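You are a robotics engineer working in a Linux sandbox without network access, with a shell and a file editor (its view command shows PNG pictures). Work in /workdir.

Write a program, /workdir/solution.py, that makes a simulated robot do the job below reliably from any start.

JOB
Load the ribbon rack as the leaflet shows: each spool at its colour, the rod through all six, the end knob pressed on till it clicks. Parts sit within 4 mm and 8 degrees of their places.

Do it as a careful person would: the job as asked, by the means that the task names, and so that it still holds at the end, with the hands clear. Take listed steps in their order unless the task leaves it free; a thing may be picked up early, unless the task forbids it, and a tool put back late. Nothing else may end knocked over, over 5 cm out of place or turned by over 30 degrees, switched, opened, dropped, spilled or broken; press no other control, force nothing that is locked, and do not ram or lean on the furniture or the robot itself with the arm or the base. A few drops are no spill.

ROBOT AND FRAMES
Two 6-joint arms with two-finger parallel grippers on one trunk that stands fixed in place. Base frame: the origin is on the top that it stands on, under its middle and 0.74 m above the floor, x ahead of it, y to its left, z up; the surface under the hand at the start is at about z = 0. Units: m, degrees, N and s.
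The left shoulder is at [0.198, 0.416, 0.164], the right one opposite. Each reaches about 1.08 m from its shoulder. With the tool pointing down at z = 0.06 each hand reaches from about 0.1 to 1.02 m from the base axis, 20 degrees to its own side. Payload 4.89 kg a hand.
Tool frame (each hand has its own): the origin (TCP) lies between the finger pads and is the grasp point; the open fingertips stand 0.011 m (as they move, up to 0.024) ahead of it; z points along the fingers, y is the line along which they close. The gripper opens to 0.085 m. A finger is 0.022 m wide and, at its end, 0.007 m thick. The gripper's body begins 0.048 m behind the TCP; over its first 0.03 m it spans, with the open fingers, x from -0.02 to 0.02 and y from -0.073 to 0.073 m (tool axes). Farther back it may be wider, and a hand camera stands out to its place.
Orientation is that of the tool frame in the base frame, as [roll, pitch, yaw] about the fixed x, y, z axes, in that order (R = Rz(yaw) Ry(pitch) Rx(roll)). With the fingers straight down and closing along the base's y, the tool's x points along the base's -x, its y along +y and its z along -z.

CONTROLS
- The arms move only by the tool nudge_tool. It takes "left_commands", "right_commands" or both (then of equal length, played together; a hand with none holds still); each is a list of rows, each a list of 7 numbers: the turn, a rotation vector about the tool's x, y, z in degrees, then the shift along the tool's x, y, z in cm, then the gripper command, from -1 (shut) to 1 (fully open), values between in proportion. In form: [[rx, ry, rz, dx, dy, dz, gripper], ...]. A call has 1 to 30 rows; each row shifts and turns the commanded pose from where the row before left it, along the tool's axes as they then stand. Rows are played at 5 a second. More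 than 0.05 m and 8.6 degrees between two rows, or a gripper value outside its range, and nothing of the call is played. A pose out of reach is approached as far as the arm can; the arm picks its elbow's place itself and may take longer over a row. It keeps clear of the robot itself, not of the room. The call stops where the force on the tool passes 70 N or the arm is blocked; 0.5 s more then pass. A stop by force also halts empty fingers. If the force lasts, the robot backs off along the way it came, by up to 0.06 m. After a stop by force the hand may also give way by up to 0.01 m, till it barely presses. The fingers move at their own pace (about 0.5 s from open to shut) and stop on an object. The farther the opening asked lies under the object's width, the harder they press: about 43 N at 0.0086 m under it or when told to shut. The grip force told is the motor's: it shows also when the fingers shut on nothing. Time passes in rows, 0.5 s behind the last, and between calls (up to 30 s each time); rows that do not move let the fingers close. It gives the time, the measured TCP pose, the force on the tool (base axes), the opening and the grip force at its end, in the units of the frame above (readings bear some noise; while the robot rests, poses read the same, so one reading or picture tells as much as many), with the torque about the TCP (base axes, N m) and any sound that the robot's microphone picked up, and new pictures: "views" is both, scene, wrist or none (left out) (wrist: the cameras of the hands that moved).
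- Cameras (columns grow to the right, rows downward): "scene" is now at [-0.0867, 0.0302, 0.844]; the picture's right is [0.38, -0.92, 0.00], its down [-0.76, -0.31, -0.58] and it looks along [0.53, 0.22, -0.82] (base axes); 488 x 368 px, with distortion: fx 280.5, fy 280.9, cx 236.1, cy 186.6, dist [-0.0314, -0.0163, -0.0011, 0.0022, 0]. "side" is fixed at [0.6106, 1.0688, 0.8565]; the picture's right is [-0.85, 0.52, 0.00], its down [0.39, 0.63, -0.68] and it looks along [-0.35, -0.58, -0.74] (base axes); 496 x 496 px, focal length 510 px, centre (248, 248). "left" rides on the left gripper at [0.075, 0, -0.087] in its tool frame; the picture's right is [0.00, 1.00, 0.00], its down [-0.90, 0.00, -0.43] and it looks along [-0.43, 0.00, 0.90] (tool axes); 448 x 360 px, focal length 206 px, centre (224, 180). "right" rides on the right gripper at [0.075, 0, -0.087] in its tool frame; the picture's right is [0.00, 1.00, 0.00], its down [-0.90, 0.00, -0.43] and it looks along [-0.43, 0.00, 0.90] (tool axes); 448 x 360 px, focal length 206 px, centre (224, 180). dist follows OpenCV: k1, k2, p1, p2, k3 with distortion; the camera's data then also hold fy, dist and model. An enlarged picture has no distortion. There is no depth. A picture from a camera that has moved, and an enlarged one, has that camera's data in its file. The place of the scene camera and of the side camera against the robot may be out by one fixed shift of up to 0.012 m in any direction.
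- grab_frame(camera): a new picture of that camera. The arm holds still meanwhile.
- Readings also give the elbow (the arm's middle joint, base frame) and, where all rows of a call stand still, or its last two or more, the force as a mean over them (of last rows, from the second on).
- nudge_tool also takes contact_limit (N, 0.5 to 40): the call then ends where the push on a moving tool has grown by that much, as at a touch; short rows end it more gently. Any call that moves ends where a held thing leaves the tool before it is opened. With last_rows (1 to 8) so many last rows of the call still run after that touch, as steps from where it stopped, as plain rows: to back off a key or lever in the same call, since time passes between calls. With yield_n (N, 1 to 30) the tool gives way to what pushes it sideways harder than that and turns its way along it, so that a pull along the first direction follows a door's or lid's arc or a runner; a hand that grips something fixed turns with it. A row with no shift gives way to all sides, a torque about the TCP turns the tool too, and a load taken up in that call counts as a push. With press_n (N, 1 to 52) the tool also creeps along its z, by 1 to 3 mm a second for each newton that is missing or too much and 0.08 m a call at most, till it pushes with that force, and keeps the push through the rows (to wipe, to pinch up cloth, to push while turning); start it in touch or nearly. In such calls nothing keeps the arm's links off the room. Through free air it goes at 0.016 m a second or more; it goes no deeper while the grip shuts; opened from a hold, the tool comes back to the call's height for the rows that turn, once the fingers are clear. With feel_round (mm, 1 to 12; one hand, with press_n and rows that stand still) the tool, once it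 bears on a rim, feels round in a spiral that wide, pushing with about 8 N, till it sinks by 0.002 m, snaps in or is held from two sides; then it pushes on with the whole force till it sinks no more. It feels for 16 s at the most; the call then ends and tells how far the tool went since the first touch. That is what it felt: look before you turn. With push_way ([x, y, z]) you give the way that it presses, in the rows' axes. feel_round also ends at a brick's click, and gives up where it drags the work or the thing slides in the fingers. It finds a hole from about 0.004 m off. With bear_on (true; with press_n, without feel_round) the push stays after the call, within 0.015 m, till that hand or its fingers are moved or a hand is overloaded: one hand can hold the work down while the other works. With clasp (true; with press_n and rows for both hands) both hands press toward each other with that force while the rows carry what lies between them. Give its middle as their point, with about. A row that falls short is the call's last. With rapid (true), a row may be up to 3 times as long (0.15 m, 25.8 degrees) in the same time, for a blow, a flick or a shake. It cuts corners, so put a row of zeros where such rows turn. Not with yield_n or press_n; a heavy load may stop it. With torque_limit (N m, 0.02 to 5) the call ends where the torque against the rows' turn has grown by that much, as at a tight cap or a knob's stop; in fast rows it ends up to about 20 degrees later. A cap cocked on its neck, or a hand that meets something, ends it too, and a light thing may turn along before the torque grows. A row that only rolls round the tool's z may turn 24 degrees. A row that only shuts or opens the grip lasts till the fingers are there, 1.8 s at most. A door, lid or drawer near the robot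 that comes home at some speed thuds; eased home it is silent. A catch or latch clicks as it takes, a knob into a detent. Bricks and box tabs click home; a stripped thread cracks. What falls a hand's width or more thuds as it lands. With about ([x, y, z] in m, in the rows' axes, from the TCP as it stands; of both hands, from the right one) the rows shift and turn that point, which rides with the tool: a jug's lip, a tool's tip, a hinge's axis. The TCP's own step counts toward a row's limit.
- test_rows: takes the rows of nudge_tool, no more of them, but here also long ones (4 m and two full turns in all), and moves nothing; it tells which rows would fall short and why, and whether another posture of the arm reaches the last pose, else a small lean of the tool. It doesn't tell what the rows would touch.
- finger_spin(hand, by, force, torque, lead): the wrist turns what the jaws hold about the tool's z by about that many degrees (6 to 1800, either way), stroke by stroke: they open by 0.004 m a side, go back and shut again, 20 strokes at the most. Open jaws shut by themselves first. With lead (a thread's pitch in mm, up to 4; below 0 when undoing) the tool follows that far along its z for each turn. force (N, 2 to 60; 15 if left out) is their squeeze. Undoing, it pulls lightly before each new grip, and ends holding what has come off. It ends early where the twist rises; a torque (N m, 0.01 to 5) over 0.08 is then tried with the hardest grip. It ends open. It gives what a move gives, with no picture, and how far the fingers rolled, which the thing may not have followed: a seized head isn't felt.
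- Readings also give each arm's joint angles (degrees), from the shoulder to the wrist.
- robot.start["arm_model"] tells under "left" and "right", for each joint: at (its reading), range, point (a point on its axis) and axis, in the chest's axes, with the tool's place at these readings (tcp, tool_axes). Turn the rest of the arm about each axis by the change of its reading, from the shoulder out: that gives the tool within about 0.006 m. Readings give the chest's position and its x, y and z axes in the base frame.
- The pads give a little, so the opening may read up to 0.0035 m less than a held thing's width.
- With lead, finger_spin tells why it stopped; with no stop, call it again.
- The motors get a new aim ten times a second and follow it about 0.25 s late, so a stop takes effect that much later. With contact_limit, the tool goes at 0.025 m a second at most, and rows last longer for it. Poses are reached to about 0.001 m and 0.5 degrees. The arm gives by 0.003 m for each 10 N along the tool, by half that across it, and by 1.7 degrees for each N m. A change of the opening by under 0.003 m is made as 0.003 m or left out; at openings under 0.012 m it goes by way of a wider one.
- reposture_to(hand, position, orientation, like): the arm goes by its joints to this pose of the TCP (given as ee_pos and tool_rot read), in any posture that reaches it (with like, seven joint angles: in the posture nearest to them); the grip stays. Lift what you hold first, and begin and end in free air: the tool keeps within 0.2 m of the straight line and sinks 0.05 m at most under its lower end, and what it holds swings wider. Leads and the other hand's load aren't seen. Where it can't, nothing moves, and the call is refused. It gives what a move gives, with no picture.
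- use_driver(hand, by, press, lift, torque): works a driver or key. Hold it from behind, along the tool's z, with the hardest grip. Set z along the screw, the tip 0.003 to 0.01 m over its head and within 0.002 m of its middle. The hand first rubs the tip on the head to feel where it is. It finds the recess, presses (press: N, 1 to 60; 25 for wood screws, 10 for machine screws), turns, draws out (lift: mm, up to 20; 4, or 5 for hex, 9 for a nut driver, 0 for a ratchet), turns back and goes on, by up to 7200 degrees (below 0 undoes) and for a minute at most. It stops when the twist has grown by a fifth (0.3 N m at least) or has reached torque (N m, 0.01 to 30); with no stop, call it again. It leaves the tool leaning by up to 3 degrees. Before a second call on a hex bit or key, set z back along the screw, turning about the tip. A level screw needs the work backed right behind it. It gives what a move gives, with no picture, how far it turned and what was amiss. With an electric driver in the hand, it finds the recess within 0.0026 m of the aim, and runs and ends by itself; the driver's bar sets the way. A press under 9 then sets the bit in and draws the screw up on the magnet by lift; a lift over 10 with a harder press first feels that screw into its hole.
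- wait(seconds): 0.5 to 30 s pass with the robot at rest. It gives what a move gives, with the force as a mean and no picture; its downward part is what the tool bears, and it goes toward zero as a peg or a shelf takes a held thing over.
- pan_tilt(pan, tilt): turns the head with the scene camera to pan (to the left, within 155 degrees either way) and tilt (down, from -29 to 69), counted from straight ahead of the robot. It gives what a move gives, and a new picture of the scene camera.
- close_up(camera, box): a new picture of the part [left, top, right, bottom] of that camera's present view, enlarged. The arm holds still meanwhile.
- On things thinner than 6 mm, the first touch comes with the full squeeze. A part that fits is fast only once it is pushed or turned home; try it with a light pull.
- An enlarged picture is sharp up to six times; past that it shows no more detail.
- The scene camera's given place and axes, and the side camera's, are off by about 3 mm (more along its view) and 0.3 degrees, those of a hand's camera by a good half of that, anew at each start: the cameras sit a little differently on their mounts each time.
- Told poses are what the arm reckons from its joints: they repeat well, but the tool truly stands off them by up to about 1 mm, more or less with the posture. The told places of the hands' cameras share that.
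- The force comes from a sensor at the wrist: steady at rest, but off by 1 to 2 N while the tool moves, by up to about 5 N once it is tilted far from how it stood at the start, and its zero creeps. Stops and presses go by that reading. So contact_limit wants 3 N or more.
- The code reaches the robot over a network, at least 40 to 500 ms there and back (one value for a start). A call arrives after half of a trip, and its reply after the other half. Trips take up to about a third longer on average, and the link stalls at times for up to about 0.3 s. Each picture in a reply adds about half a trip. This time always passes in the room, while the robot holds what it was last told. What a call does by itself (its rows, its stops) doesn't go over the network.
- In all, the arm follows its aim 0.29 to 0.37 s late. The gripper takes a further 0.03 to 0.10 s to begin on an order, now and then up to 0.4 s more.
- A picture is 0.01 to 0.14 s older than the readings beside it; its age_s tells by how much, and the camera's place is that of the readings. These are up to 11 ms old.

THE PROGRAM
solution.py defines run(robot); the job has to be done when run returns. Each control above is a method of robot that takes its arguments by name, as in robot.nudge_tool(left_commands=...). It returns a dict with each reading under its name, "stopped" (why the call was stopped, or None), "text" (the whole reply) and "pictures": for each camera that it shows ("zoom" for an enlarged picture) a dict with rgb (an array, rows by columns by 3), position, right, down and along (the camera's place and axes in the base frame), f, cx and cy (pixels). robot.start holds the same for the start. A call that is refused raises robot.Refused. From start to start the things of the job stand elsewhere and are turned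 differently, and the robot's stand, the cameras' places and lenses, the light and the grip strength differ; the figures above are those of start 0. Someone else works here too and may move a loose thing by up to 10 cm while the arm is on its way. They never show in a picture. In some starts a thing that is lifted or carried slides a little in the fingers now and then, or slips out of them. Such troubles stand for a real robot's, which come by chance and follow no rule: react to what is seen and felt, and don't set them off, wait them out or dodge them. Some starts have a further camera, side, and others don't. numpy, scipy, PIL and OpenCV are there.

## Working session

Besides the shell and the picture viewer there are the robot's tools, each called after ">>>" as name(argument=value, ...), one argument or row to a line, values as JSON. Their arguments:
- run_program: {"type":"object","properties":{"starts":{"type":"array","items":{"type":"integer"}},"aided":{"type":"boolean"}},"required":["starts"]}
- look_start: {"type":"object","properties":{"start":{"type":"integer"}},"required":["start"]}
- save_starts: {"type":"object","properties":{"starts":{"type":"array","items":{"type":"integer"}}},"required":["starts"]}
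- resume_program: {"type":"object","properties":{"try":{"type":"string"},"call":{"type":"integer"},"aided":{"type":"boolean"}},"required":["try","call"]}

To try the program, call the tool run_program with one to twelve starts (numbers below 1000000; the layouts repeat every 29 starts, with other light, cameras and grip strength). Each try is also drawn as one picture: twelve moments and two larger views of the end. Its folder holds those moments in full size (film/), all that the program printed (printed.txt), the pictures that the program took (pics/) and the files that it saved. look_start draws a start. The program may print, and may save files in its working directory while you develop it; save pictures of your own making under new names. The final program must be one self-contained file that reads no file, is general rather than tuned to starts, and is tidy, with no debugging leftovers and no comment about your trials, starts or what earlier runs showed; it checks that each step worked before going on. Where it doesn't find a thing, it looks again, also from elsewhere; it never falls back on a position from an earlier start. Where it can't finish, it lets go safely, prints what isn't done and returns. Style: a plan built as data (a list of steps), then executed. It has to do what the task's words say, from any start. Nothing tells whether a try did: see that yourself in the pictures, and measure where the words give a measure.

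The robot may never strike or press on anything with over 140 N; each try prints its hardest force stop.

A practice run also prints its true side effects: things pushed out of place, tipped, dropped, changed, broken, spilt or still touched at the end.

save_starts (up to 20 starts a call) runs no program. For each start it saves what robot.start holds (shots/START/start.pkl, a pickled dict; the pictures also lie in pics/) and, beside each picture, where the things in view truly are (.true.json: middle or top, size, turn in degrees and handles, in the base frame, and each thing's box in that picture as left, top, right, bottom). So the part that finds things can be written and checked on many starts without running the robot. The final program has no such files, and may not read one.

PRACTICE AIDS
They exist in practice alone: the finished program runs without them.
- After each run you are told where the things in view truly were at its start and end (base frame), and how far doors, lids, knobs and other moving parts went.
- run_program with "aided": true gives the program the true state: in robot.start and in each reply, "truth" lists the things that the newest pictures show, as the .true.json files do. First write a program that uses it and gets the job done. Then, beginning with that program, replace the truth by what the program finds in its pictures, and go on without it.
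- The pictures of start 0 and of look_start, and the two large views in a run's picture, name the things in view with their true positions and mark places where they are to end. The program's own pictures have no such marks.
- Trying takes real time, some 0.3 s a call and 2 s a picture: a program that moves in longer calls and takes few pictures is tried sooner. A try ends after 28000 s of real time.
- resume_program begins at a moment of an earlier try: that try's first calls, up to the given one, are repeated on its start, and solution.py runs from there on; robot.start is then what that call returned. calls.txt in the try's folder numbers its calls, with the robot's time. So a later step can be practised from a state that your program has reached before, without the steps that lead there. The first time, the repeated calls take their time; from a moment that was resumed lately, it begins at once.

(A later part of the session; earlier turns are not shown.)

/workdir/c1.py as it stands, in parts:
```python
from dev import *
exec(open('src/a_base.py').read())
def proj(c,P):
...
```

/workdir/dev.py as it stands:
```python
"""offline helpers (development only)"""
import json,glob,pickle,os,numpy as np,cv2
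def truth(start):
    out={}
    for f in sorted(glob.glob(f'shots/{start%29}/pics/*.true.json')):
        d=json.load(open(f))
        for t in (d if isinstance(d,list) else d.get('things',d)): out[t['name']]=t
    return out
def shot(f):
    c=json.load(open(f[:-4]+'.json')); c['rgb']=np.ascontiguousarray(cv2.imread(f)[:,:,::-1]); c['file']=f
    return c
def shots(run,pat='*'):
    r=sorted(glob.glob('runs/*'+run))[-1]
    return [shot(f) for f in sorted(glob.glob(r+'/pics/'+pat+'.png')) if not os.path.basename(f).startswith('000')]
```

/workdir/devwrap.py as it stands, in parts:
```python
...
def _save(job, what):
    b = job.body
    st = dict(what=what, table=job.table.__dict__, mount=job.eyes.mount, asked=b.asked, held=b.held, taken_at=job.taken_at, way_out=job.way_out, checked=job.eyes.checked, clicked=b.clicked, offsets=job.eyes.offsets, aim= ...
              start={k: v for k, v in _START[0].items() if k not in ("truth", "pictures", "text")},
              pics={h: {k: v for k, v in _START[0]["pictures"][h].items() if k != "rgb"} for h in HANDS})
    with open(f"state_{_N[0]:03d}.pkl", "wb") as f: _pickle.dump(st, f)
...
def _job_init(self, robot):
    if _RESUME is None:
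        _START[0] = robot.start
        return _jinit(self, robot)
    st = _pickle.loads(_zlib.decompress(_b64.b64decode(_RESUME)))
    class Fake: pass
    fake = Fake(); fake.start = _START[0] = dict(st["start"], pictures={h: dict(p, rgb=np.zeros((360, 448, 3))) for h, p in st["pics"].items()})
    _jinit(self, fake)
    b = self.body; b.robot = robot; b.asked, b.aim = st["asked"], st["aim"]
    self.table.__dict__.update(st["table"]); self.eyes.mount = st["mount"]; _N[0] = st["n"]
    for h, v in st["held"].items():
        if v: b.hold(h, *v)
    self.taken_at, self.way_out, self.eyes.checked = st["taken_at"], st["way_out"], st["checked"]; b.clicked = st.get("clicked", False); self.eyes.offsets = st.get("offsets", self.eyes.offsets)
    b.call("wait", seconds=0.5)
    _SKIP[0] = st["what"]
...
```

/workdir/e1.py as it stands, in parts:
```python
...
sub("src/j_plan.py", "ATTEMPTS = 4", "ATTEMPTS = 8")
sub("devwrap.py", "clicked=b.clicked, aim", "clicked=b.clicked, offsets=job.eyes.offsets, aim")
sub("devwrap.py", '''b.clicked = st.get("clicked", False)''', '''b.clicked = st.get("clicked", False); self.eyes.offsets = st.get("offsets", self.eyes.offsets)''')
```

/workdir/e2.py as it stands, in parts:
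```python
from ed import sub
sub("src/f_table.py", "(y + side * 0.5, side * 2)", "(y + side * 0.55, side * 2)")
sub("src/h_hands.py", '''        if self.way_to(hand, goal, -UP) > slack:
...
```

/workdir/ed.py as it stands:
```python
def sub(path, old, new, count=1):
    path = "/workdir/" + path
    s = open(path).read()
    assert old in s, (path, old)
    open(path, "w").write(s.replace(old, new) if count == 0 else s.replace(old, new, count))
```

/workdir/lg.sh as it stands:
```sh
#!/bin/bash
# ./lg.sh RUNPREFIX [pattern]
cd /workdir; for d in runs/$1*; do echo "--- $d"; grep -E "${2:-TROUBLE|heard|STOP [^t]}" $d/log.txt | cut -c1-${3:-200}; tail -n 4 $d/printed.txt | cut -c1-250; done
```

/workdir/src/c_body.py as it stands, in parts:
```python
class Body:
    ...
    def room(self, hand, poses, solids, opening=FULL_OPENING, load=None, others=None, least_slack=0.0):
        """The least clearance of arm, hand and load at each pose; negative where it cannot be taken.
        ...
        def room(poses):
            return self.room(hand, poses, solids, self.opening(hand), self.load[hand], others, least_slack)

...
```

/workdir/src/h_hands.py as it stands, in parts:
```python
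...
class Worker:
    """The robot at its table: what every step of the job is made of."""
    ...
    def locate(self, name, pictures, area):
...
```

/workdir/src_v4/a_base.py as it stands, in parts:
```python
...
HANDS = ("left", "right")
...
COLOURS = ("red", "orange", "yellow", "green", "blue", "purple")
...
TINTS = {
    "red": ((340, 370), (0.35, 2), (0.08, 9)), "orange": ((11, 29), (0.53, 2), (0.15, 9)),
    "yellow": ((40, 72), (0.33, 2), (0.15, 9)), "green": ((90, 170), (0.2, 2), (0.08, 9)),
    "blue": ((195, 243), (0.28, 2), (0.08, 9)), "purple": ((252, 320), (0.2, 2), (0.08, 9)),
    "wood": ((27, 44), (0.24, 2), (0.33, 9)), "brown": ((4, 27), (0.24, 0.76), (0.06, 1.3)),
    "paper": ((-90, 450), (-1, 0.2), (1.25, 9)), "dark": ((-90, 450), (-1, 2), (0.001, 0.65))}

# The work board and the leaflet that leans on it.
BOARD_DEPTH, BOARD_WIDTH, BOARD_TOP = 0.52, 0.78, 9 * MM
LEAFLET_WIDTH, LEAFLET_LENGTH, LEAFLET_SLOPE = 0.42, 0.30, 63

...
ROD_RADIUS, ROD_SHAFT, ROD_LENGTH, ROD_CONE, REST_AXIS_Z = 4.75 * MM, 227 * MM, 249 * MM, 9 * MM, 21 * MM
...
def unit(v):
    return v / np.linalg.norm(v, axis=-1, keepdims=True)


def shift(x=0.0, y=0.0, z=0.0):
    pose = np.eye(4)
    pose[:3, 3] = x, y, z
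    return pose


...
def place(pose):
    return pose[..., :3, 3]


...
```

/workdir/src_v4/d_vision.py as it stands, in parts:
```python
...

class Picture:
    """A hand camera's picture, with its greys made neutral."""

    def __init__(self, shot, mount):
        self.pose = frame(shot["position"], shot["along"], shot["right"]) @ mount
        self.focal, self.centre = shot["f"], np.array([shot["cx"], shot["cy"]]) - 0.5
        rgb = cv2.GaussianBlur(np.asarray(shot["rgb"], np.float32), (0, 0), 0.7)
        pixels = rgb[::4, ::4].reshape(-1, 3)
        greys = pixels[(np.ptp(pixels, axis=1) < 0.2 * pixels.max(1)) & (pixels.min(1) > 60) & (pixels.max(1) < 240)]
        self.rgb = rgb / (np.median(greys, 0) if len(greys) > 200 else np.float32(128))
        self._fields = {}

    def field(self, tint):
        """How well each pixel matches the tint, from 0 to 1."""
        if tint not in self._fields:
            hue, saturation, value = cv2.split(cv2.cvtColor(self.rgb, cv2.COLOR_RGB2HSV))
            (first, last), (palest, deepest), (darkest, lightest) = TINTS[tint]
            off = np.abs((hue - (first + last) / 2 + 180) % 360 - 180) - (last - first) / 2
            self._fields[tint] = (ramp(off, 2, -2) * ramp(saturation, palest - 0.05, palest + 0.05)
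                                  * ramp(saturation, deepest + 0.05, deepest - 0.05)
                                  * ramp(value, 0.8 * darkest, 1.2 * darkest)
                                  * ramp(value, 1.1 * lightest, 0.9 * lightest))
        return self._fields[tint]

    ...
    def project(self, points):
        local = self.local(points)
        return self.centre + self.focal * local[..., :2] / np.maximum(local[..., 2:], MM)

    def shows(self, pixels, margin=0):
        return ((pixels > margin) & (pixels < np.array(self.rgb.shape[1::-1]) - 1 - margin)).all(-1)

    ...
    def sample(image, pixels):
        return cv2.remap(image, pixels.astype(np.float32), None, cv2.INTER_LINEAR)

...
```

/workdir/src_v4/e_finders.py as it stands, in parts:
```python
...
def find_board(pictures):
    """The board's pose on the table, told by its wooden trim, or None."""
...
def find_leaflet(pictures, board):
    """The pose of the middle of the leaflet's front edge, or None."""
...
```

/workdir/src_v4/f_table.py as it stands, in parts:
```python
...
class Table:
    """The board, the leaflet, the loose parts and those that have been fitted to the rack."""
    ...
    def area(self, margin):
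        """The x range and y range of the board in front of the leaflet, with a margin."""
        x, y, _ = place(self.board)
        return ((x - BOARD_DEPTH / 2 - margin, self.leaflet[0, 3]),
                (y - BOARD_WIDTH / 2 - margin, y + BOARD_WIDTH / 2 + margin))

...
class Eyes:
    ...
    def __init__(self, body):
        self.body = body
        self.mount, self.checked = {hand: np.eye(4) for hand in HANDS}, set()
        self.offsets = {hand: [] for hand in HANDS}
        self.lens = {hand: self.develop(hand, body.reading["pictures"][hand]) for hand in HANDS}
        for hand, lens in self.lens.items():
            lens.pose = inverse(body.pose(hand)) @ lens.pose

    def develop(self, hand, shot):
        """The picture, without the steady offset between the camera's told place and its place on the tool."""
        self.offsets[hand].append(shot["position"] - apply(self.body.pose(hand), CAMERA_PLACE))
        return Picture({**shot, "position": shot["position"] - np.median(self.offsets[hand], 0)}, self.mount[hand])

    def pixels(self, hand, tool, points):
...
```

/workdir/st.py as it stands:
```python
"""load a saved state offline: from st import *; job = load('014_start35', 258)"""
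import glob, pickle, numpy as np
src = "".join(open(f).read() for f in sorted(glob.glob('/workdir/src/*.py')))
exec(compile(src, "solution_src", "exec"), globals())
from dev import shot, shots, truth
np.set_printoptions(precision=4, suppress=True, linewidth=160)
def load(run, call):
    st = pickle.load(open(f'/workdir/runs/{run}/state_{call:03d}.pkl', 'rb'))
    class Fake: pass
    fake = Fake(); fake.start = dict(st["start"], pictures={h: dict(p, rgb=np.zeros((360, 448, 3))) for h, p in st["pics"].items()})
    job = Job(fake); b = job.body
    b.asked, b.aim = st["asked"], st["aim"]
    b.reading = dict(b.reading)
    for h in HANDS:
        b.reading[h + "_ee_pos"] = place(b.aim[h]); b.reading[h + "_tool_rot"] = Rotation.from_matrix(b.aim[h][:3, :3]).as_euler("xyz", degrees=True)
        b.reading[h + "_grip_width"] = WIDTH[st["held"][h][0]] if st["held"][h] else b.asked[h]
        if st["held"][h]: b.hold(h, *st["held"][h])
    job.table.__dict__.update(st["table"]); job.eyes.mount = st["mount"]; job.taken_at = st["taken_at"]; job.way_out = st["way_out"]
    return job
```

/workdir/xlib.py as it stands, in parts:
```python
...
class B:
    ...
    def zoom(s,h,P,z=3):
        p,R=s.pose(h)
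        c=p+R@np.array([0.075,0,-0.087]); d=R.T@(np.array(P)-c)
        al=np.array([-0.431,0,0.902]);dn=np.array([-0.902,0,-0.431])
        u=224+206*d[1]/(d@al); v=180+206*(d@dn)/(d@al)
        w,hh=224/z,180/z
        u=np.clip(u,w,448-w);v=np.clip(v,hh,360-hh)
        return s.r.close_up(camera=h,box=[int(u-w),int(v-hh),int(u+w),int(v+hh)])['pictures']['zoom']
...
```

```bash
cd /workdir && cat > /tmp/t5.py <<'EOF'
from st import *
G=[]
for run in sorted(glob.glob('runs/*_start*')):
    if int(run[5:8])<14: continue
    for h in HANDS:
        fs=[f for f in sorted(glob.glob(run+f'/pics/*_{h}.png')) if '/000' not in f][:1]
        for f in fs:
            s=shot(f); P=Picture(s,np.eye(4)); T=truth(int(run.split('start')[1]))
            if 'grey work board' not in T: continue
            c=np.array(T['grey work board']['centre'])
            pts=np.array([c+(x,y,0.004) for x in np.linspace(-0.2,0.03,12) for y in np.linspace(-0.35,0.35,24)])
            px=P.project(pts); px=px[P.shows(px,3)&(px[:,1]<200)]
            if len(px)<60: continue
            v=np.median(Picture.sample(s['rgb'].astype(np.float32),px[None])[0],0)
            G.append((run[5:]+h[0],v))
V=np.array([g[1] for g in G]); print(len(V))
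for name,x in (('level',V[:,1]),('R/G',V[:,0]/V[:,1]),('B/G',V[:,2]/V[:,1])):
    o=np.argsort(x); print(name,np.percentile(x,[0,2,10,50,90,98,100]).round(2),[G[i][0] for i in (*o[:2],*o[-2:])])
EOF
PYTHONPATH=.:$PYTHONPATH python3 /tmp/t5.py 2>&1 | sed 's/  */ /g'
echo; for c in red orange yellow green blue purple; do echo -n "$c: "; grep -lE "put the $c spool at its dot: .*(slipped|left the tool)" runs/02[3-9]*/printed.txt runs/03*/printed.txt | sed 's/runs.//; s/.printed.txt//; s/_start/:/' | tr '\n' ' '; echo; done
```

```text
88
level [ 94.15 98.56 115.42 136.39 160.16 176.26 193.96] ['023_start95l', '016_start65r', '024_start99r', '029_start218r']
R/G [0.91 0.92 0.98 1.03 1.07 1.1 1.1 ] ['015_start81r', '016_start81r', '025_start111l', '034_start226l']
B/G [0.87 0.89 0.92 0.98 1.04 1.05 1.05] ['025_start111l', '026_start115l', '015_start75r', '034_start230r']

red: 029:218 
orange: 028:209 034:213 
yellow: 025:105 025:111 028:209 029:214 
green: 023:99 029:217 
blue: 023:99 025:111 
purple: 023:100 027:126 028:207 028:210 029:218 034:225 034:228 034:230 034:231 
```

```bash
cd /workdir && ./lg.sh 023_start100 2>/dev/null | head -0; for r in 023_start100 027_start126; do echo "== $r"; grep -B22 -m1 "purple spool has slipped" runs/$r/log.txt | cut -c1-210; done
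```

```text
== 023_start100
  #199 t=None close_up {'camera': 'left', 'box': [62, 38, 387, 299]}   
    fit [357.6, 302.8, 128.3] z[-0.207, -0.977, -0.05] yaw -13.6 moved [-0.5, -2.8, 3.5] found [0.83, 1.0, 1.0]
    fit [368.5, 352.9, 9.0] z[0.0, 0.0, 1.0] yaw -101.9 moved [0.1, 0.1, 0.0] found [0.79, 1.0, 1.0, 1.0, 1.0]
  #200 t=407.3  {'cl': 5.0} left x4 at [358.7, 308.9, 115.0] miss [-0.2, 0.5, 0.2] 0.31deg F [-0.1, -0.3, 0.2] w 55.2  
  #201 t=409.8  {'cl': 4.0} left x8 at [359.2, 309.1, 75.8] miss [0.3, 0.7, 0.0] 0.31deg F [0.0, -0.1, 0.1] w 55.2  
  #202 t=410.9  {'cl': 5.0} left x1 at [359.2, 309.1, 75.8] miss [0.5, 1.1, 0.1] 0.31deg F [0.2, -0.4, -0.3] w 55.2  
  #203 t=412.0  {'cl': 5.0} left x1 at [358.3, 308.4, 75.7] miss [-0.2, 0.9, 0.0] 0.34deg F [-0.2, -0.1, 0.0] w 55.2  
  #204 t=413.2  {'cl': 5.0} left x1 at [359.1, 307.6, 75.6] miss [0.2, 0.0, -0.1] 0.34deg F [-0.3, -0.4, 0.1] w 55.2  
  #205 t=416.1  {'cl': 4.0} left x11 at [359.2, 307.5, 55.3] miss [0.3, -0.1, 5.6] 0.31deg F [-0.1, -0.5, 0.8] w 55.2 STOP touch 
  #206 t=417.5   left x1 at [359.2, 307.5, 55.3] miss [0.3, -0.1, -0.0] 0.31deg F [0.0, -0.5, 0.6] w 67.9  
  #207 t=419.0   left x3 at [359.3, 307.5, 85.1] miss [0.4, -0.1, -0.2] 0.31deg F [0.2, -0.1, -0.2] w 68.5  
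  #208 t=420.5   left x3 at [359.1, 307.5, 135.0] miss [0.2, -0.1, -0.3] 0.31deg F [-0.1, -0.1, -0.2] w 68.5  
== put the purple spool at its dot (call 208, cpu 16)
  #209 t=422.6   left x1 at [359.1, 307.5, 135.0] miss [0.2, -0.1, -0.3] 0.31deg F [-0.1, -0.1, -0.5] w 76.3  
  #210 t=427.5   left x20 at [301.8, 563.4, 118.1] miss [1.2, 0.7, 0.0] 0.23deg F [-0.1, -0.8, -0.8] w 76.3  
  #211 t=None close_up {'camera': 'left', 'box': [160, 200, 289, 303]}   
    locate purple: [292.5, 558.7, 22.6] z[-0.003, -0.006, -1.0] yaw -0.0 ERR [0.5, -1.3, 0.6] true yaw -90.0 tilt 0
  #212 t=429.9  {'cl': 5.0} left x5 at [302.0, 562.1, 93.4] miss [0.3, -0.7, -0.1] 0.15deg F [-0.3, -0.7, -0.5] w 76.0  
  #213 t=433.3  {'cl': 5.0} left x12 at [301.7, 562.4, 33.9] miss [0.0, -0.4, 0.4] 0.13deg F [-0.2, -0.3, -0.6] w 76.0  
  #214 t=435.4   left x1 at [301.8, 562.5, 34.0] miss [0.1, -0.3, 0.5] 0.33deg F [-0.3, -0.3, -0.7] w 56.1  
  #215 t=436.8   left x2 at [301.7, 562.3, 68.9] miss [0.0, -0.5, 0.4] 0.24deg F [-0.5, 0.0, -1.3] w 56.1  
  #216 t=438.9   left x18 at [340.7, 587.1, 70.3] miss [-63.8, -43.4, -1.7] 80.59deg F [-0.2, 0.2, -0.7] w 0.0 STOP stopped in row 7 (left hand): the held thing left the tool; the commanded pose is now the meas
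!! TROUBLE the purple spool has slipped out of the fingers
== 027_start126
  #197 t=434.9   left x24 at [364.6, 307.4, 131.6] miss [0.4, 0.7, -0.9] 0.03deg F [0.2, 0.1, -0.7] w 55.1  
  #198 t=None close_up {'camera': 'left', 'box': [65, 42, 382, 296]}   
    fit [364.5, 308.3, 123.4] z[0.002, -1.0, 0.001] yaw 154.6 moved [-0.1, 0.4, -0.4] found [0.79, 1.0, 1.0]
    fit [364.1, 355.1, 9.0] z[0.0, 0.0, 1.0] yaw -89.8 moved [0.1, 0.1, 0.0] found [1.0, 1.0, 1.0, 1.0, 0.69]
  #199 t=437.1  {'cl': 5.0} left x3 at [364.6, 306.1, 118.7] miss [0.3, 0.1, -0.1] 0.04deg F [0.0, -0.1, 0.1] w 55.1  
  #200 t=439.8  {'cl': 4.0} left x8 at [364.5, 305.8, 80.0] miss [0.2, -0.2, 0.2] 0.04deg F [0.1, -0.4, 0.2] w 55.1  
  #201 t=442.8  {'cl': 4.0} left x11 at [364.5, 305.7, 59.0] miss [0.2, -0.3, 5.2] 0.07deg F [-0.2, -0.4, 0.4] w 55.1 STOP touch 
  #202 t=444.3   left x1 at [364.5, 305.7, 58.9] miss [0.2, -0.3, -0.1] 0.07deg F [-0.1, -0.5, -0.2] w 68.4  
  #203 t=445.9   left x3 at [363.9, 305.8, 89.0] miss [-0.4, -0.2, -0.0] 0.07deg F [-0.6, -0.3, 0.1] w 68.4  
  #204 t=447.5   left x3 at [364.4, 305.8, 139.1] miss [0.1, -0.2, 0.1] 0.07deg F [-0.8, -0.4, -0.2] w 68.4  
== put the purple spool at its dot (call 204, cpu 13)
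  #205 t=449.6   left x1 at [364.3, 305.8, 139.0] miss [-0.0, -0.2, -0.0] 0.07deg F [-0.5, 0.0, -0.5] w 76.4  
  #206 t=454.0   left x17 at [245.8, 564.0, 118.6] miss [0.4, -0.1, 0.6] 0.32deg F [0.9, -2.3, -0.9] w 76.4  
  #207 t=None close_up {'camera': 'left', 'box': [155, 202, 284, 305]}   
    locate purple: [236.4, 561.8, 22.9] z[-0.002, 0.003, -1.0] yaw 0.0 ERR [0.4, 0.8, 0.9] true yaw -48.0 tilt 0
  #208 t=456.6  {'cl': 5.0} left x5 at [246.0, 564.1, 94.1] miss [-0.2, 0.3, 0.3] 0.25deg F [1.0, -1.6, -0.3] w 76.4  
  #209 t=460.0  {'cl': 5.0} left x12 at [245.7, 563.7, 33.3] miss [-0.5, -0.1, -0.5] 0.30deg F [0.9, -1.1, -0.3] w 76.4  
  #210 t=462.2   left x1 at [245.9, 563.8, 33.5] miss [-0.3, -0.0, -0.3] 0.35deg F [1.1, -1.7, -0.4] w 55.6  
  #211 t=463.8   left x2 at [245.8, 563.9, 68.3] miss [-0.4, 0.1, -0.5] 0.24deg F [0.9, -0.9, -1.4] w 8.1 STOP stopped in row 2 (left hand): the held thing left the tool; the commanded pose is now the measured 
!! TROUBLE the left hand was stopped on its way: stopped in row 2 (left hand): the held thing left the tool; the commanded pose is now the measured one
== let go (call 211, cpu 13)
  #212 t=465.6 wait {'seconds': 1.0}   
!! TROUBLE the purple spool has slipped out of the fingers
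```

```bash
cd /workdir && cat > /tmp/e3.py <<'EOF'
from ed import sub
sub('src/a_base.py', '''"dark": ((-90, 450), (-1, 2), (0.001, 0.65))}
''', '''"dark": ((-90, 450), (-1, 2), (0.001, 0.65))}

# Where a picture's red is overexposed, the warm tints look yellower and take these hues.
GLARE_HUES = {"orange": (11, 45), "yellow": (49, 80), "wood": (27, 64)}
''')
sub('src/d_vision.py', '''        self._fields = {}

    def field''', '''        self.glare, self._fields = rgb[..., :1] > 248, {}

    def field''')
sub('src/d_vision.py', '''            (first, last), (palest, deepest), (darkest, lightest) = TINTS[tint]
''', '''            hues, (palest, deepest), (darkest, lightest) = TINTS[tint]
            first, last = cv2.split(np.where(self.glare, GLARE_HUES.get(tint, hues), hues).astype(np.float32))
''')
EOF
PYTHONPATH=.:$PYTHONPATH python3 /tmp/e3.py
cat > /tmp/t6.py <<'EOF'
"""finders on the first survey pictures of earlier runs, at other exposures"""
from st import *
import st, sys, os, collections
from multiprocessing import Pool
cv2.setNumThreads(1)
NAMES={"rack":"ribbon rack","rod":"spool rod","knob":"rod end knob",**{c:c+" ribbon spool" for c in COLOURS}}
MODES={'plain':None,'bright':(190,190,190),'brightwarm':(205,188,170),'brightcool':(175,192,205),'dark':(80,80,80),'darkwarm':(92,82,70),'darkcool':(74,83,90)}
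def grey_of(s):
    P=Picture(s,np.eye(4)); return np.median(cv2.GaussianBlur(s['rgb'].astype(np.float32),(0,0),0.7)[::9,::9]/np.maximum(P.rgb[::9,::9],1e-3),(0,1))
def scaled(s,g): return dict(s,rgb=np.clip(s['rgb']*g,0,255).round().astype(np.uint8))
def one(a):
    run,mode=a; n=int(run.split('start')[1]); T=truth(n)
    zs=[shot(f) for f in sorted(glob.glob(run+'/pics/*zoom.png'))[:2]]
    ws=[shot(f) for f in sorted(glob.glob(run+'/pics/*.png')) if '/000' not in f][:2]
    t=MODES[mode]; gains=[np.ones(3) if t is None else np.array(t)/grey_of(s) for s in zs]
    W=[Picture(scaled(s,gains[0]),np.eye(4)) for s in ws]; bad=[]
    table=Table(); table.board=find_board(W); table.leaflet=None if table.board is None else find_leaflet(W,table.board)
    if table.leaflet is None: return run,mode,['board' if table.board is None else 'leaflet']
    if 'grey work board' in T and math.dist(place(table.board)[:2],T['grey work board']['centre'][:2])>0.012: bad.append('board-off')
    if 'ribbon rack leaflet' in T and abs(table.leaflet[0,3]-T['ribbon rack leaflet']['centre'][0]+0.07)>0.015: bad.append(f"leaflet-off{table.leaflet[0,3]-T['ribbon rack leaflet']['centre'][0]:.3f}")
    Z=[Picture(scaled(s,g),np.eye(4)) for s,g in zip(zs,gains)]
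    w=Worker.__new__(Worker); w.table=table
    for name,tn in NAMES.items():
        p=w.locate(name,Z,table.area(0.06))
        if p is None: bad.append(name+'-none'); continue
        table.loose[name]=p
        c=p@{"rack":shift(0,-0.0055,0.031),"rod":shift(z=-ROD_LENGTH/2)}.get(name,np.eye(4))
        if tn in T and np.linalg.norm(place(c)-T[tn]['centre'])>0.009: bad.append(f"{name}-off{np.linalg.norm(place(c)-T[tn]['centre'])*1000:.0f}")
    return run,mode,bad
runs=sorted(glob.glob('runs/028_*')+glob.glob('runs/029_*')+glob.glob('runs/034_*')); runs=[r for r in runs if r!='runs/029_start213']
modes=sys.argv[1:] or list(MODES)
with Pool(os.cpu_count()) as pool: R=pool.map(one,[(r,m) for m in modes for r in runs])
for m in modes: print(m,len(runs),[(r[-3:],*b) for r,mm,b in R if mm==m and b])
EOF
nproc; time OMP_NUM_THREADS=1 OPENBLAS_NUM_THREADS=1 PYTHONPATH=.:$PYTHONPATH python3 /tmp/t6.py 2>&1 | tail -20
```

```text
2
plain 30 [('204', 'leaflet-off-0.091'), ('205', 'leaflet-off-0.093'), ('207', 'leaflet-off-0.092'), ('209', 'leaflet-off-0.091'), ('210', 'leaflet-off-0.092'), ('211', 'leaflet-off-0.092'), ('212', 'leaflet-off-0.090'), ('214', 'leaflet-off-0.095'), ('217', 'leaflet-off-0.095'), ('218', 'leaflet-off-0.090'), ('221', 'leaflet-off-0.094'), ('222', 'leaflet-off-0.092'), ('223', 'leaflet-off-0.092'), ('224', 'leaflet-off-0.096', 'knob-none', 'orange-none', 'green-none', 'blue-none', 'purple-none'), ('226', 'leaflet-off-0.093'), ('227', 'leaflet-off-0.096'), ('229', 'leaflet-off-0.088'), ('230', 'leaflet-off-0.090'), ('231', 'leaflet-off-0.093')]
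bright 30 [('204', 'leaflet-off-0.091'), ('205', 'leaflet-off-0.093'), ('207', 'leaflet-off-0.092'), ('208', 'board'), ('209', 'leaflet-off-0.091'), ('210', 'leaflet-off-0.092'), ('211', 'leaflet-off-0.092'), ('212', 'leaflet-off-0.090'), ('214', 'leaflet-off-0.095'), ('215', 'leaflet-off-0.092'), ('217', 'leaflet-off-0.095'), ('218', 'leaflet-off-0.090'), ('220', 'leaflet-off-0.146'), ('221', 'leaflet-off-0.094'), ('222', 'leaflet-off-0.095'), ('223', 'leaflet-off-0.093'), ('224', 'leaflet-off-0.099', 'knob-none', 'orange-none', 'green-none', 'blue-none', 'purple-none'), ('226', 'leaflet-off-0.093'), ('227', 'leaflet-off-0.099'), ('229', 'leaflet-off-0.088'), ('230', 'leaflet-off-0.093'), ('231', 'leaflet-off-0.091')]
brightwarm 30 [('204', 'leaflet-off-0.091'), ('205', 'leaflet-off-0.093'), ('207', 'leaflet-off-0.092'), ('208', 'board'), ('209', 'board'), ('210', 'leaflet-off-0.092'), ('211', 'leaflet-off-0.092'), ('212', 'board'), ('214', 'leaflet-off-0.095'), ('215', 'leaflet-off-0.092'), ('217', 'leaflet-off-0.095'), ('218', 'leaflet-off-0.090'), ('220', 'leaflet-off-0.092'), ('221', 'leaflet-off-0.094'), ('222', 'leaflet-off-0.095'), ('223', 'leaflet-off-0.093'), ('224', 'leaflet-off-0.099', 'knob-none', 'orange-none', 'green-none', 'blue-none', 'purple-none'), ('226', 'board'), ('227', 'leaflet-off-0.096'), ('229', 'leaflet-off-0.088'), ('230', 'leaflet-off-0.093'), ('231', 'leaflet-off-0.093')]
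brightcool 30 [('204', 'leaflet-off-0.091'), ('205', 'leaflet-off-0.093'), ('207', 'leaflet-off-0.092'), ('208', 'board'), ('209', 'leaflet-off-0.091'), ('210', 'leaflet-off-0.092'), ('211', 'leaflet-off-0.092'), ('212', 'leaflet-off-0.090'), ('214', 'leaflet-off-0.095', 'yellow-none'), ('215', 'leaflet-off-0.092'), ('217', 'leaflet-off-0.095'), ('218', 'leaflet-off-0.090'), ('220', 'leaflet-off-0.092'), ('221', 'leaflet-off-0.094'), ('222', 'leaflet-off-0.095'), ('223', 'leaflet-off-0.093'), ('224', 'leaflet-off-0.099', 'knob-none', 'orange-none', 'green-none', 'blue-none', 'purple-none'), ('226', 'leaflet-off-0.093'), ('227', 'leaflet-off-0.098'), ('229', 'leaflet-off-0.088'), ('230', 'leaflet-off-0.093'), ('231', 'leaflet-off-0.091')]
dark 30 [('204', 'leaflet-off-0.091'), ('205', 'leaflet-off-0.093'), ('207', 'leaflet-off-0.092'), ('209', 'leaflet-off-0.091'), ('210', 'leaflet-off-0.092'), ('211', 'leaflet-off-0.092'), ('217', 'leaflet-off-0.086'), ('218', 'leaflet-off-0.090'), ('221', 'leaflet-off-0.091'), ('222', 'leaflet-off-0.092'), ('223', 'leaflet-off-0.092'), ('224', 'leaflet-off-0.096', 'knob-none', 'orange-none', 'green-none', 'blue-none', 'purple-none'), ('226', 'leaflet-off-0.093'), ('227', 'leaflet-off-0.096'), ('229', 'leaflet-off-0.088'), ('230', 'leaflet-off-0.090'), ('231', 'leaflet-off-0.090')]
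darkwarm 30 [('203', 'board'), ('204', 'leaflet'), ('205', 'board'), ('206', 'board'), ('207', 'leaflet'), ('208', 'board'), ('209', 'leaflet'), ('210', 'board'), ('211', 'leaflet'), ('212', 'board-off', 'leaflet-off-0.092'), ('214', 'board'), ('215', 'board'), ('217', 'board'), ('218', 'board-off', 'leaflet-off-0.091'), ('219', 'leaflet'), ('220', 'leaflet-off-0.092'), ('221', 'leaflet-off-0.094'), ('222', 'board'), ('213', 'board'), ('223', 'board'), ('224', 'leaflet-off-0.094', 'knob-none', 'orange-none', 'green-none', 'blue-none', 'purple-none'), ('225', 'leaflet'), ('226', 'board-off', 'leaflet-off-0.100'), ('227', 'leaflet-off-0.099'), ('228', 'board'), ('229', 'leaflet'), ('230', 'board'), ('231', 'board'), ('358', 'board')]
darkcool 30 [('204', 'board'), ('205', 'leaflet-off-0.093'), ('207', 'leaflet-off-0.092'), ('209', 'leaflet-off-0.091'), ('210', 'leaflet-off-0.092'), ('211', 'leaflet-off-0.092'), ('218', 'leaflet-off-0.090'), ('221', 'leaflet-off-0.091'), ('222', 'leaflet-off-0.092'), ('223', 'leaflet-off-0.089'), ('224', 'leaflet-off-0.096', 'knob-none', 'orange-none', 'green-none', 'blue-none', 'purple-none'), ('226', 'leaflet-off-0.093'), ('227', 'leaflet-off-0.093'), ('228', 'board'), ('229', 'leaflet-off-0.088'), ('230', 'leaflet-off-0.090'), ('231', 'leaflet-off-0.090')]
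real	1m50.387s
user	3m29.551s
sys	0m3.993s
```

```bash
cd /workdir && python3 - <<'EOF'
s=open('/tmp/t6.py').read()
s=s.replace("""    t=MODES[mode]; gains=[np.ones(3) if t is None else np.array(t)/grey_of(s) for s in zs]
    W=[Picture(scaled(s,gains[0]),np.eye(4)) for s in ws]; bad=[]""","""    t=MODES[mode]; bad=[]
    def board_of(s):
        P=Picture(s,np.eye(4)); c=np.array(T['rod rest']['centre'])*[1,1,0]+[0.015,0.2,0.005] if 'grey work board' not in T else np.array(T['grey work board']['centre'])
        px=P.project(np.array([c+(x,y,0.004) for x in np.linspace(-0.22,-0.02,16) for y in np.linspace(-0.37,0.37,40)]))
        px=px[P.shows(px,3)&(px[:,1]<200)]
        return np.median(Picture.sample(s['rgb'].astype(np.float32),px[None])[0],0) if len(px)>40 else grey_of(s)*0.8
    gain=lambda s: np.ones(3) if t is None else np.array(t)/board_of(s)
    gains=[gain(s) for s in zs]
    W=[Picture(scaled(s,gain(s)),np.eye(4)) for s in ws]""")
s=s.replace("+0.07)>0.015","+0.162)>0.015").replace("if r!='runs/029_start213'","if r not in ('runs/029_start213','runs/034_start224')")
s=s.replace("'darkwarm':(92,82,70),'darkcool':(74,83,90)","'darkwarm':(97,86,73),'darkcool':(77,86,92),'warm':(150,132,110),'cool':(116,132,143)")
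open('/tmp/t6.py','w').write(s)
EOF
time OMP_NUM_THREADS=1 OPENBLAS_NUM_THREADS=1 PYTHONPATH=.:$PYTHONPATH python3 /tmp/t6.py 2>&1 | tail -20
```

```text
    gain=lambda s: np.ones(3) if t is None else np.array(t)/board_of(s)
                                                            ~~~~~~~~^^^
  File "/tmp/t6.py", line 17, in board_of
    P=Picture(s,np.eye(4)); c=np.array(T['rod rest']['centre'])*[1,1,0]+[0.015,0.2,0.005] if 'grey work board' not in T else np.array(T['grey work board']['centre'])
                                       ~^^^^^^^^^^^^
KeyError: 'rod rest'
"""

The above exception was the direct cause of the following exception:

Traceback (most recent call last):
  File "/tmp/t6.py", line 39, in <module>
    with Pool(os.cpu_count()) as pool: R=pool.map(one,[(r,m) for m in modes for r in runs])
                                         ~~~~~~~~^^^^^^^^^^^^^^^^^^^^^^^^^^^^^^^^^^^^^^^^^^
KeyError: 'rod rest'
real	1m16.152s
user	2m7.441s
sys	0m1.220s
```

```bash
cd /workdir && sed -i "s/np.array(T\['rod rest'\]\['centre'\])\*\[1,1,0\]/np.array(T['spool rod']['centre'])*[1,1,0]/" /tmp/t6.py && time OMP_NUM_THREADS=1 OPENBLAS_NUM_THREADS=1 PYTHONPATH=.:$PYTHONPATH python3 /tmp/t6.py 2>&1 | tail -20
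```

```text
plain 29 [('204', 'leaflet-off-0.091'), ('205', 'leaflet-off-0.093'), ('207', 'leaflet-off-0.092'), ('209', 'leaflet-off-0.091'), ('210', 'leaflet-off-0.092'), ('211', 'leaflet-off-0.092'), ('212', 'leaflet-off-0.090'), ('214', 'leaflet-off-0.095'), ('215', 'leaflet-off-0.080'), ('217', 'leaflet-off-0.095'), ('218', 'leaflet-off-0.090'), ('220', 'leaflet-off-0.080'), ('221', 'leaflet-off-0.094'), ('222', 'leaflet-off-0.092'), ('223', 'leaflet-off-0.092'), ('226', 'leaflet-off-0.093'), ('227', 'leaflet-off-0.096'), ('229', 'leaflet-off-0.088'), ('230', 'leaflet-off-0.090'), ('231', 'leaflet-off-0.093')]
bright 29 [('204', 'leaflet-off-0.091'), ('205', 'leaflet-off-0.093'), ('207', 'leaflet-off-0.092'), ('209', 'leaflet-off-0.091'), ('210', 'leaflet-off-0.092'), ('211', 'leaflet-off-0.092'), ('212', 'leaflet-off-0.090'), ('214', 'leaflet-off-0.095'), ('215', 'leaflet-off-0.092'), ('217', 'leaflet-off-0.095'), ('218', 'leaflet-off-0.090'), ('220', 'leaflet-off-0.092'), ('221', 'leaflet-off-0.094'), ('222', 'leaflet-off-0.095'), ('223', 'leaflet-off-0.093'), ('226', 'leaflet-off-0.093'), ('227', 'leaflet-off-0.099', 'purple-off9'), ('229', 'leaflet-off-0.088'), ('230', 'leaflet-off-0.090'), ('231', 'leaflet-off-0.093')]
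brightwarm 29 [('204', 'leaflet-off-0.091'), ('205', 'leaflet-off-0.093'), ('207', 'leaflet-off-0.092'), ('209', 'leaflet-off-0.091'), ('210', 'leaflet-off-0.092'), ('211', 'leaflet-off-0.092'), ('212', 'leaflet-off-0.090', 'orange-none'), ('214', 'leaflet-off-0.095'), ('215', 'leaflet-off-0.092'), ('217', 'leaflet-off-0.095'), ('218', 'leaflet-off-0.090'), ('220', 'leaflet-off-0.092'), ('221', 'leaflet-off-0.094'), ('222', 'leaflet-off-0.095'), ('213', 'orange-none'), ('223', 'leaflet-off-0.092'), ('226', 'leaflet-off-0.093'), ('227', 'leaflet-off-0.099'), ('229', 'leaflet-off-0.089'), ('230', 'leaflet-off-0.093'), ('231', 'leaflet-off-0.093', 'orange-none')]
brightcool 29 [('204', 'leaflet-off-0.091'), ('205', 'leaflet-off-0.093', 'yellow-none'), ('207', 'leaflet-off-0.092', 'yellow-none'), ('208', 'yellow-none'), ('209', 'leaflet-off-0.091', 'yellow-none'), ('210', 'leaflet-off-0.092'), ('211', 'leaflet-off-0.092'), ('212', 'leaflet-off-0.090'), ('214', 'leaflet-off-0.095', 'yellow-none'), ('215', 'leaflet-off-0.092'), ('217', 'leaflet-off-0.095'), ('218', 'leaflet-off-0.090'), ('220', 'leaflet-off-0.092', 'yellow-none'), ('221', 'leaflet-off-0.094'), ('222', 'leaflet-off-0.095'), ('223', 'leaflet-off-0.093', 'yellow-none'), ('226', 'leaflet-off-0.093'), ('227', 'leaflet-off-0.098'), ('229', 'leaflet-off-0.088'), ('230', 'leaflet-off-0.093'), ('231', 'leaflet-off-0.093')]
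dark 29 [('204', 'leaflet-off-0.091'), ('205', 'leaflet-off-0.093'), ('207', 'leaflet-off-0.092'), ('209', 'leaflet-off-0.091'), ('210', 'leaflet-off-0.092'), ('211', 'leaflet-off-0.092'), ('212', 'leaflet-off-0.078'), ('214', 'leaflet-off-0.083'), ('215', 'leaflet-off-0.080'), ('217', 'leaflet-off-0.092'), ('218', 'leaflet-off-0.090'), ('220', 'leaflet-off-0.080'), ('221', 'leaflet-off-0.091'), ('222', 'leaflet-off-0.092'), ('223', 'leaflet-off-0.089'), ('226', 'leaflet-off-0.093'), ('227', 'leaflet-off-0.096'), ('229', 'leaflet-off-0.089'), ('230', 'leaflet-off-0.090'), ('231', 'leaflet-off-0.090')]
darkwarm 29 [('204', 'leaflet'), ('205', 'leaflet-off-0.093'), ('207', 'leaflet-off-0.095'), ('209', 'leaflet-off-0.091'), ('210', 'leaflet-off-0.095'), ('211', 'leaflet'), ('212', 'leaflet'), ('214', 'leaflet-off-0.098'), ('215', 'leaflet-off-0.092'), ('217', 'leaflet-off-0.095'), ('218', 'board-off', 'leaflet-off-0.088'), ('219', 'leaflet'), ('220', 'leaflet-off-0.092'), ('221', 'leaflet-off-0.094'), ('222', 'leaflet-off-0.095'), ('223', 'leaflet-off-0.093'), ('226', 'leaflet-off-0.093'), ('227', 'leaflet-off-0.099'), ('228', 'leaflet'), ('229', 'leaflet'), ('230', 'board'), ('231', 'leaflet-off-0.094')]
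darkcool 29 [('204', 'board'), ('205', 'leaflet-off-0.093'), ('207', 'leaflet-off-0.092'), ('209', 'leaflet-off-0.079'), ('210', 'leaflet-off-0.091'), ('211', 'leaflet-off-0.092'), ('212', 'leaflet-off-0.078'), ('214', 'leaflet-off-0.083'), ('215', 'leaflet-off-0.080'), ('217', 'leaflet-off-0.086'), ('218', 'leaflet-off-0.090'), ('220', 'leaflet-off-0.080'), ('221', 'leaflet-off-0.091'), ('222', 'leaflet-off-0.083'), ('223', 'leaflet-off-0.090'), ('226', 'leaflet-off-0.081'), ('227', 'leaflet-off-0.093'), ('228', 'board'), ('229', 'leaflet-off-0.089'), ('230', 'leaflet-off-0.090'), ('231', 'leaflet-off-0.081'), ('358', 'rod-none')]
warm 29 [('203', 'yellow-none'), ('204', 'leaflet'), ('205', 'leaflet-off-0.093', 'rod-none'), ('207', 'leaflet'), ('208', 'board'), ('210', 'leaflet'), ('211', 'board-off', 'leaflet-off-0.146'), ('212', 'board-off'), ('214', 'leaflet-off-0.098'), ('215', 'leaflet-off-0.092'), ('216', 'rod-none', 'knob-off552'), ('217', 'leaflet-off-0.077'), ('218', 'board-off', 'yellow-none'), ('219', 'yellow-none'), ('220', 'board'), ('221', 'leaflet-off-0.094'), ('222', 'leaflet-off-0.095'), ('223', 'leaflet-off-0.093'), ('225', 'rod-off384', 'knob-none', 'yellow-none'), ('226', 'leaflet-off-0.093'), ('227', 'leaflet-off-0.099', 'rod-none', 'knob-off450'), ('228', 'board'), ('229', 'leaflet'), ('230', 'board'), ('231', 'leaflet-off-0.094'), ('358', 'leaflet')]
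cool 29 [('204', 'board'), ('205', 'leaflet-off-0.093'), ('207', 'leaflet-off-0.092'), ('209', 'leaflet-off-0.079'), ('210', 'leaflet-off-0.091'), ('211', 'leaflet-off-0.080'), ('212', 'leaflet-off-0.078'), ('214', 'leaflet-off-0.083'), ('215', 'leaflet-off-0.080'), ('217', 'leaflet-off-0.086'), ('218', 'leaflet-off-0.081'), ('220', 'leaflet-off-0.080'), ('221', 'leaflet-off-0.091', 'rod-off202'), ('222', 'leaflet-off-0.083'), ('223', 'leaflet-off-0.090'), ('226', 'leaflet-off-0.081'), ('227', 'leaflet-off-0.096'), ('229', 'leaflet-off-0.089', 'orange-none'), ('230', 'leaflet-off-0.090'), ('231', 'leaflet-off-0.081')]
real	2m21.444s
user	4m33.107s
sys	0m3.404s
```

```bash
cd /workdir && cat > /tmp/t7.py <<'EOF'
from st import *
def cast_of(rgb):
    px=cv2.blur(np.asarray(rgb,np.float32),(3,3))[::4,::4].reshape(-1,3)
    px=px[(px.min(1)>25)&(px.max(1)<245)]
    cast=np.ones(3)
    for limit in (0.35,0.2,0.2):
        b=px/cast; g=px[np.ptp(b,axis=1)<limit*b.max(1)]
        cast=np.median(g/g.mean(1,keepdims=True),0)
    return cast
R=[]
for run in sorted(glob.glob('runs/*_start*')):
    if int(run[5:8])<14: continue
    T=truth(int(run.split('start')[1]))
    if 'grey work board' not in T: continue
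    for h in HANDS:
        fs=[f for f in sorted(glob.glob(run+f'/pics/*_{h}.png'))][:2]
        if len(fs)<2 or '/000' not in fs[0]: continue
        s=shot(fs[1]); P=Picture(s,np.eye(4)); c=np.array(T['grey work board']['centre'])
        px=P.project(np.array([c+(x,y,0.004) for x in np.linspace(-0.2,0.03,12) for y in np.linspace(-0.35,0.35,24)])); px=px[P.shows(px,3)&(px[:,1]<200)]
        if len(px)<60: continue
        v=np.median(Picture.sample(s['rgb'].astype(np.float32),px[None])[0],0)
        w=v/cast_of(shot(fs[0])['rgb']); R.append((run[5:]+h[0],v[0]/v[1],v[2]/v[1],w[0]/w[1],w[2]/w[1],np.ptp(v)/v.max(),np.ptp(w)/w.max()))
A=np.array([r[1:] for r in R]); print(len(A))
for i,n in enumerate(('raw R/G','raw B/G','bal R/G','bal B/G','raw sat','bal sat')): print(n,np.percentile(A[:,i],[0,2,10,50,90,98,100]).round(3))
EOF
PYTHONPATH=.:$PYTHONPATH python3 /tmp/t7.py 2>&1 | sed 's/  */ /g'
```

```text
88
raw R/G [0.906 0.922 0.975 1.026 1.07 1.096 1.098]
raw B/G [0.87 0.893 0.921 0.981 1.037 1.051 1.052]
bal R/G [0.95 0.951 0.956 0.969 0.986 0.989 0.993]
bal B/G [1.004 1.019 1.026 1.058 1.085 1.096 1.105]
raw sat [0.001 0.012 0.024 0.059 0.14 0.165 0.207]
bal sat [0.016 0.029 0.043 0.086 0.117 0.131 0.141]
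```

```bash
cd /workdir && cat > /tmp/e4.py <<'EOF'
from ed import sub
sub('src/d_vision.py', '''class Picture:
    """A hand camera's picture, with its greys made neutral."""

    def __init__(self, shot, mount):
''', '''def grey_of(rgb, cast, deepest=0.2, darkest=50):
    """The middle colour of the pixels that are nearly grey under this colour cast, and neither dark nor white."""
    pixels = rgb[::4, ::4].reshape(-1, 3)
    greys = pixels[(np.ptp(pixels / cast, axis=1) < deepest * (pixels / cast).max(1))
                   & (pixels.min(1) > darkest) & (pixels.max(1) < 240)]
    return np.median(greys, 0) if len(greys) > 200 else np.float32(128 * cast / np.mean(cast))


def cast_of(shot):
    """The colour in which a camera shows the board, judged by the greys of a wide picture of the room."""
    rgb, cast = cv2.blur(np.asarray(shot["rgb"], np.float32), (3, 3)), np.ones(3)
    for deepest in (0.35, 0.2, 0.2):
        cast = grey_of(rgb, cast, deepest, 25)
    return cast * BOARD_BLUISHNESS


class Picture:
    """A hand camera's picture, with its greys made neutral."""

    def __init__(self, shot, mount, cast):
''')
sub('src/d_vision.py', '''        pixels = rgb[::4, ::4].reshape(-1, 3)
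        greys = pixels[(np.ptp(pixels, axis=1) < 0.2 * pixels.max(1)) & (pixels.min(1) > 60) & (pixels.max(1) < 240)]
        self.rgb = rgb / (np.median(greys, 0) if len(greys) > 200 else np.float32(128))
        self.glare, self._fields = rgb[..., :1] > 248, {}
''', '''        self.rgb, self.glare, self._fields = rgb / grey_of(rgb, cast), rgb[..., :1] > 248, {}
''')
sub('src/a_base.py', '''GLARE_HUES = {"orange": (11, 45), "yellow": (49, 80), "wood": (27, 64)}
''', '''GLARE_HUES = {"orange": (11, 46), "yellow": (46, 80), "wood": (27, 64)}

# The board's red, green and blue against those of the room's other greys.
BOARD_BLUISHNESS = np.array([0.97, 1.0, 1.05])
''')
sub('src/f_table.py', '''        self.offsets = {hand: [] for hand in HANDS}
''', '''        self.offsets = {hand: [] for hand in HANDS}
        self.cast = {hand: cast_of(body.reading["pictures"][hand]) for hand in HANDS}
''')
sub('src/f_table.py', '''        return Picture({**shot, "position": shot["position"] - np.median(self.offsets[hand], 0)}, self.mount[hand])
''', '''        position = shot["position"] - np.median(self.offsets[hand], 0)
        return Picture({**shot, "position": position}, self.mount[hand], self.cast[hand])
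''')
sub('devwrap.py', 'offsets=job.eyes.offsets,', 'offsets=job.eyes.offsets, cast=job.eyes.cast,')
sub('devwrap.py', 'self.eyes.offsets = st.get("offsets", self.eyes.offsets)', 'self.eyes.offsets = st.get("offsets", self.eyes.offsets); self.eyes.cast = st.get("cast", self.eyes.cast)')
EOF
PYTHONPATH=.:$PYTHONPATH python3 /tmp/e4.py
cat > t_expo.py <<'EOF'
"""finders on the first survey pictures of earlier runs, at other exposures and casts"""
from st import *
import st, sys, os, collections
from multiprocessing import Pool
cv2.setNumThreads(1)
NAMES={"rack":"ribbon rack","rod":"spool rod","knob":"rod end knob",**{c:c+" ribbon spool" for c in COLOURS}}
MODES={'plain':None,'bright':(190,190,190),'brightwarm':(205,188,170),'brightcool':(175,192,205),'dark':(80,80,80),'darkwarm':(97,86,73),'darkcool':(77,86,92),'warm':(150,132,110),'cool':(116,132,143)}
def scaled(s,g): return dict(s,rgb=np.clip(s['rgb']*g,0,255).round().astype(np.uint8))
def board_of(s,T):
    P=Picture(s,np.eye(4),np.ones(3)); c=np.array(T['spool rod']['centre'])*[1,1,0]+[0.015,0.2,0.005] if 'grey work board' not in T else np.array(T['grey work board']['centre'])
    px=P.project(np.array([c+(x,y,0.004) for x in np.linspace(-0.22,-0.02,16) for y in np.linspace(-0.37,0.37,40)]))
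    px=px[P.shows(px,3)&(px[:,1]<200)]
    return np.median(Picture.sample(s['rgb'].astype(np.float32),px[None])[0],0) if len(px)>40 else grey_of(s['rgb'].astype(np.float32),np.ones(3))*[0.77,0.8,0.84]
def pictures(run,mode):
    T=truth(int(run.split('start')[1])); t=MODES[mode]
    zs=[shot(f) for f in sorted(glob.glob(run+'/pics/*zoom.png'))[:2]]
    ws=[shot(f) for f in sorted(glob.glob(run+'/pics/*.png')) if '/000' not in f][:2]
    gain=lambda s: np.ones(3) if t is None else np.array(t)/board_of(s,T)
    hs=[s['file'].split('_')[-1][:-4] for s in ws]
    cast={h:cast_of(scaled(shot(run+f'/pics/000_{h}.png'),gain(s))) for h,s in zip(hs,ws)}
    W=[Picture(scaled(s,gain(s)),np.eye(4),cast[h]) for h,s in zip(hs,ws)]
    def hand_of(s):
        v=board_of(s,T); return min(zip(hs,ws),key=lambda hw:np.linalg.norm(unit(board_of(hw[1],T))-unit(v)))[0]
    return T,W,[Picture(scaled(s,gain(s)),np.eye(4),cast[hand_of(s)]) for s in zs]
def one(a):
    run,mode=a; T,W,Z=pictures(run,mode); bad=[]
    table=Table(); table.board=find_board(W); table.leaflet=None if table.board is None else find_leaflet(W,table.board)
    if table.leaflet is None: return run,mode,['board' if table.board is None else 'leaflet']
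    if 'grey work board' in T and math.dist(place(table.board)[:2],T['grey work board']['centre'][:2])>0.012: bad.append('board-off')
    off=table.leaflet[0,3]-T['ribbon rack leaflet']['centre'][0]+0.091 if 'ribbon rack leaflet' in T else 0
    if abs(off)>0.014: bad.append(f"leaflet-off{off*1000:.0f}")
    w=Worker.__new__(Worker); w.table=table
    for name,tn in NAMES.items():
        p=w.locate(name,Z,table.area(0.06))
        if p is None: bad.append(name+'-none'); continue
        table.loose[name]=p
        c=p@{"rack":shift(0,-0.0055,0.031),"rod":shift(z=-ROD_LENGTH/2)}.get(name,np.eye(4))
        if tn in T and np.linalg.norm(place(c)-T[tn]['centre'])>0.009: bad.append(f"{name}-off{np.linalg.norm(place(c)-T[tn]['centre'])*1000:.0f}")
    return run,mode,bad
if __name__=='__main__':
    runs=sorted(glob.glob('runs/028_*')+glob.glob('runs/029_*')+glob.glob('runs/034_*')); runs=[r for r in runs if r not in ('runs/029_start213','runs/034_start224')]
    modes=sys.argv[1:] or list(MODES)
    with Pool(os.cpu_count()) as pool: R=pool.map(one,[(r,m) for m in modes for r in runs])
    for m in modes: print(m,len(runs),[(r[-3:],*b) for r,mm,b in R if mm==m and b])
EOF
time OMP_NUM_THREADS=1 OPENBLAS_NUM_THREADS=1 python3 t_expo.py 2>&1 | tail -20
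```

```text
plain 29 []
bright 29 [('358', 'orange-none')]
brightwarm 29 [('212', 'board'), ('231', 'orange-none'), ('358', 'orange-none')]
brightcool 29 [('203', 'rod-none', 'knob-none', 'red-none', 'orange-none', 'yellow-none', 'blue-none', 'purple-none'), ('209', 'board'), ('211', 'yellow-off14'), ('214', 'yellow-none'), ('358', 'orange-none', 'yellow-off12')]
dark 29 []
darkwarm 29 []
darkcool 29 []
warm 29 []
cool 29 []
real	2m25.479s
user	4m42.000s
sys	0m4.291s
```

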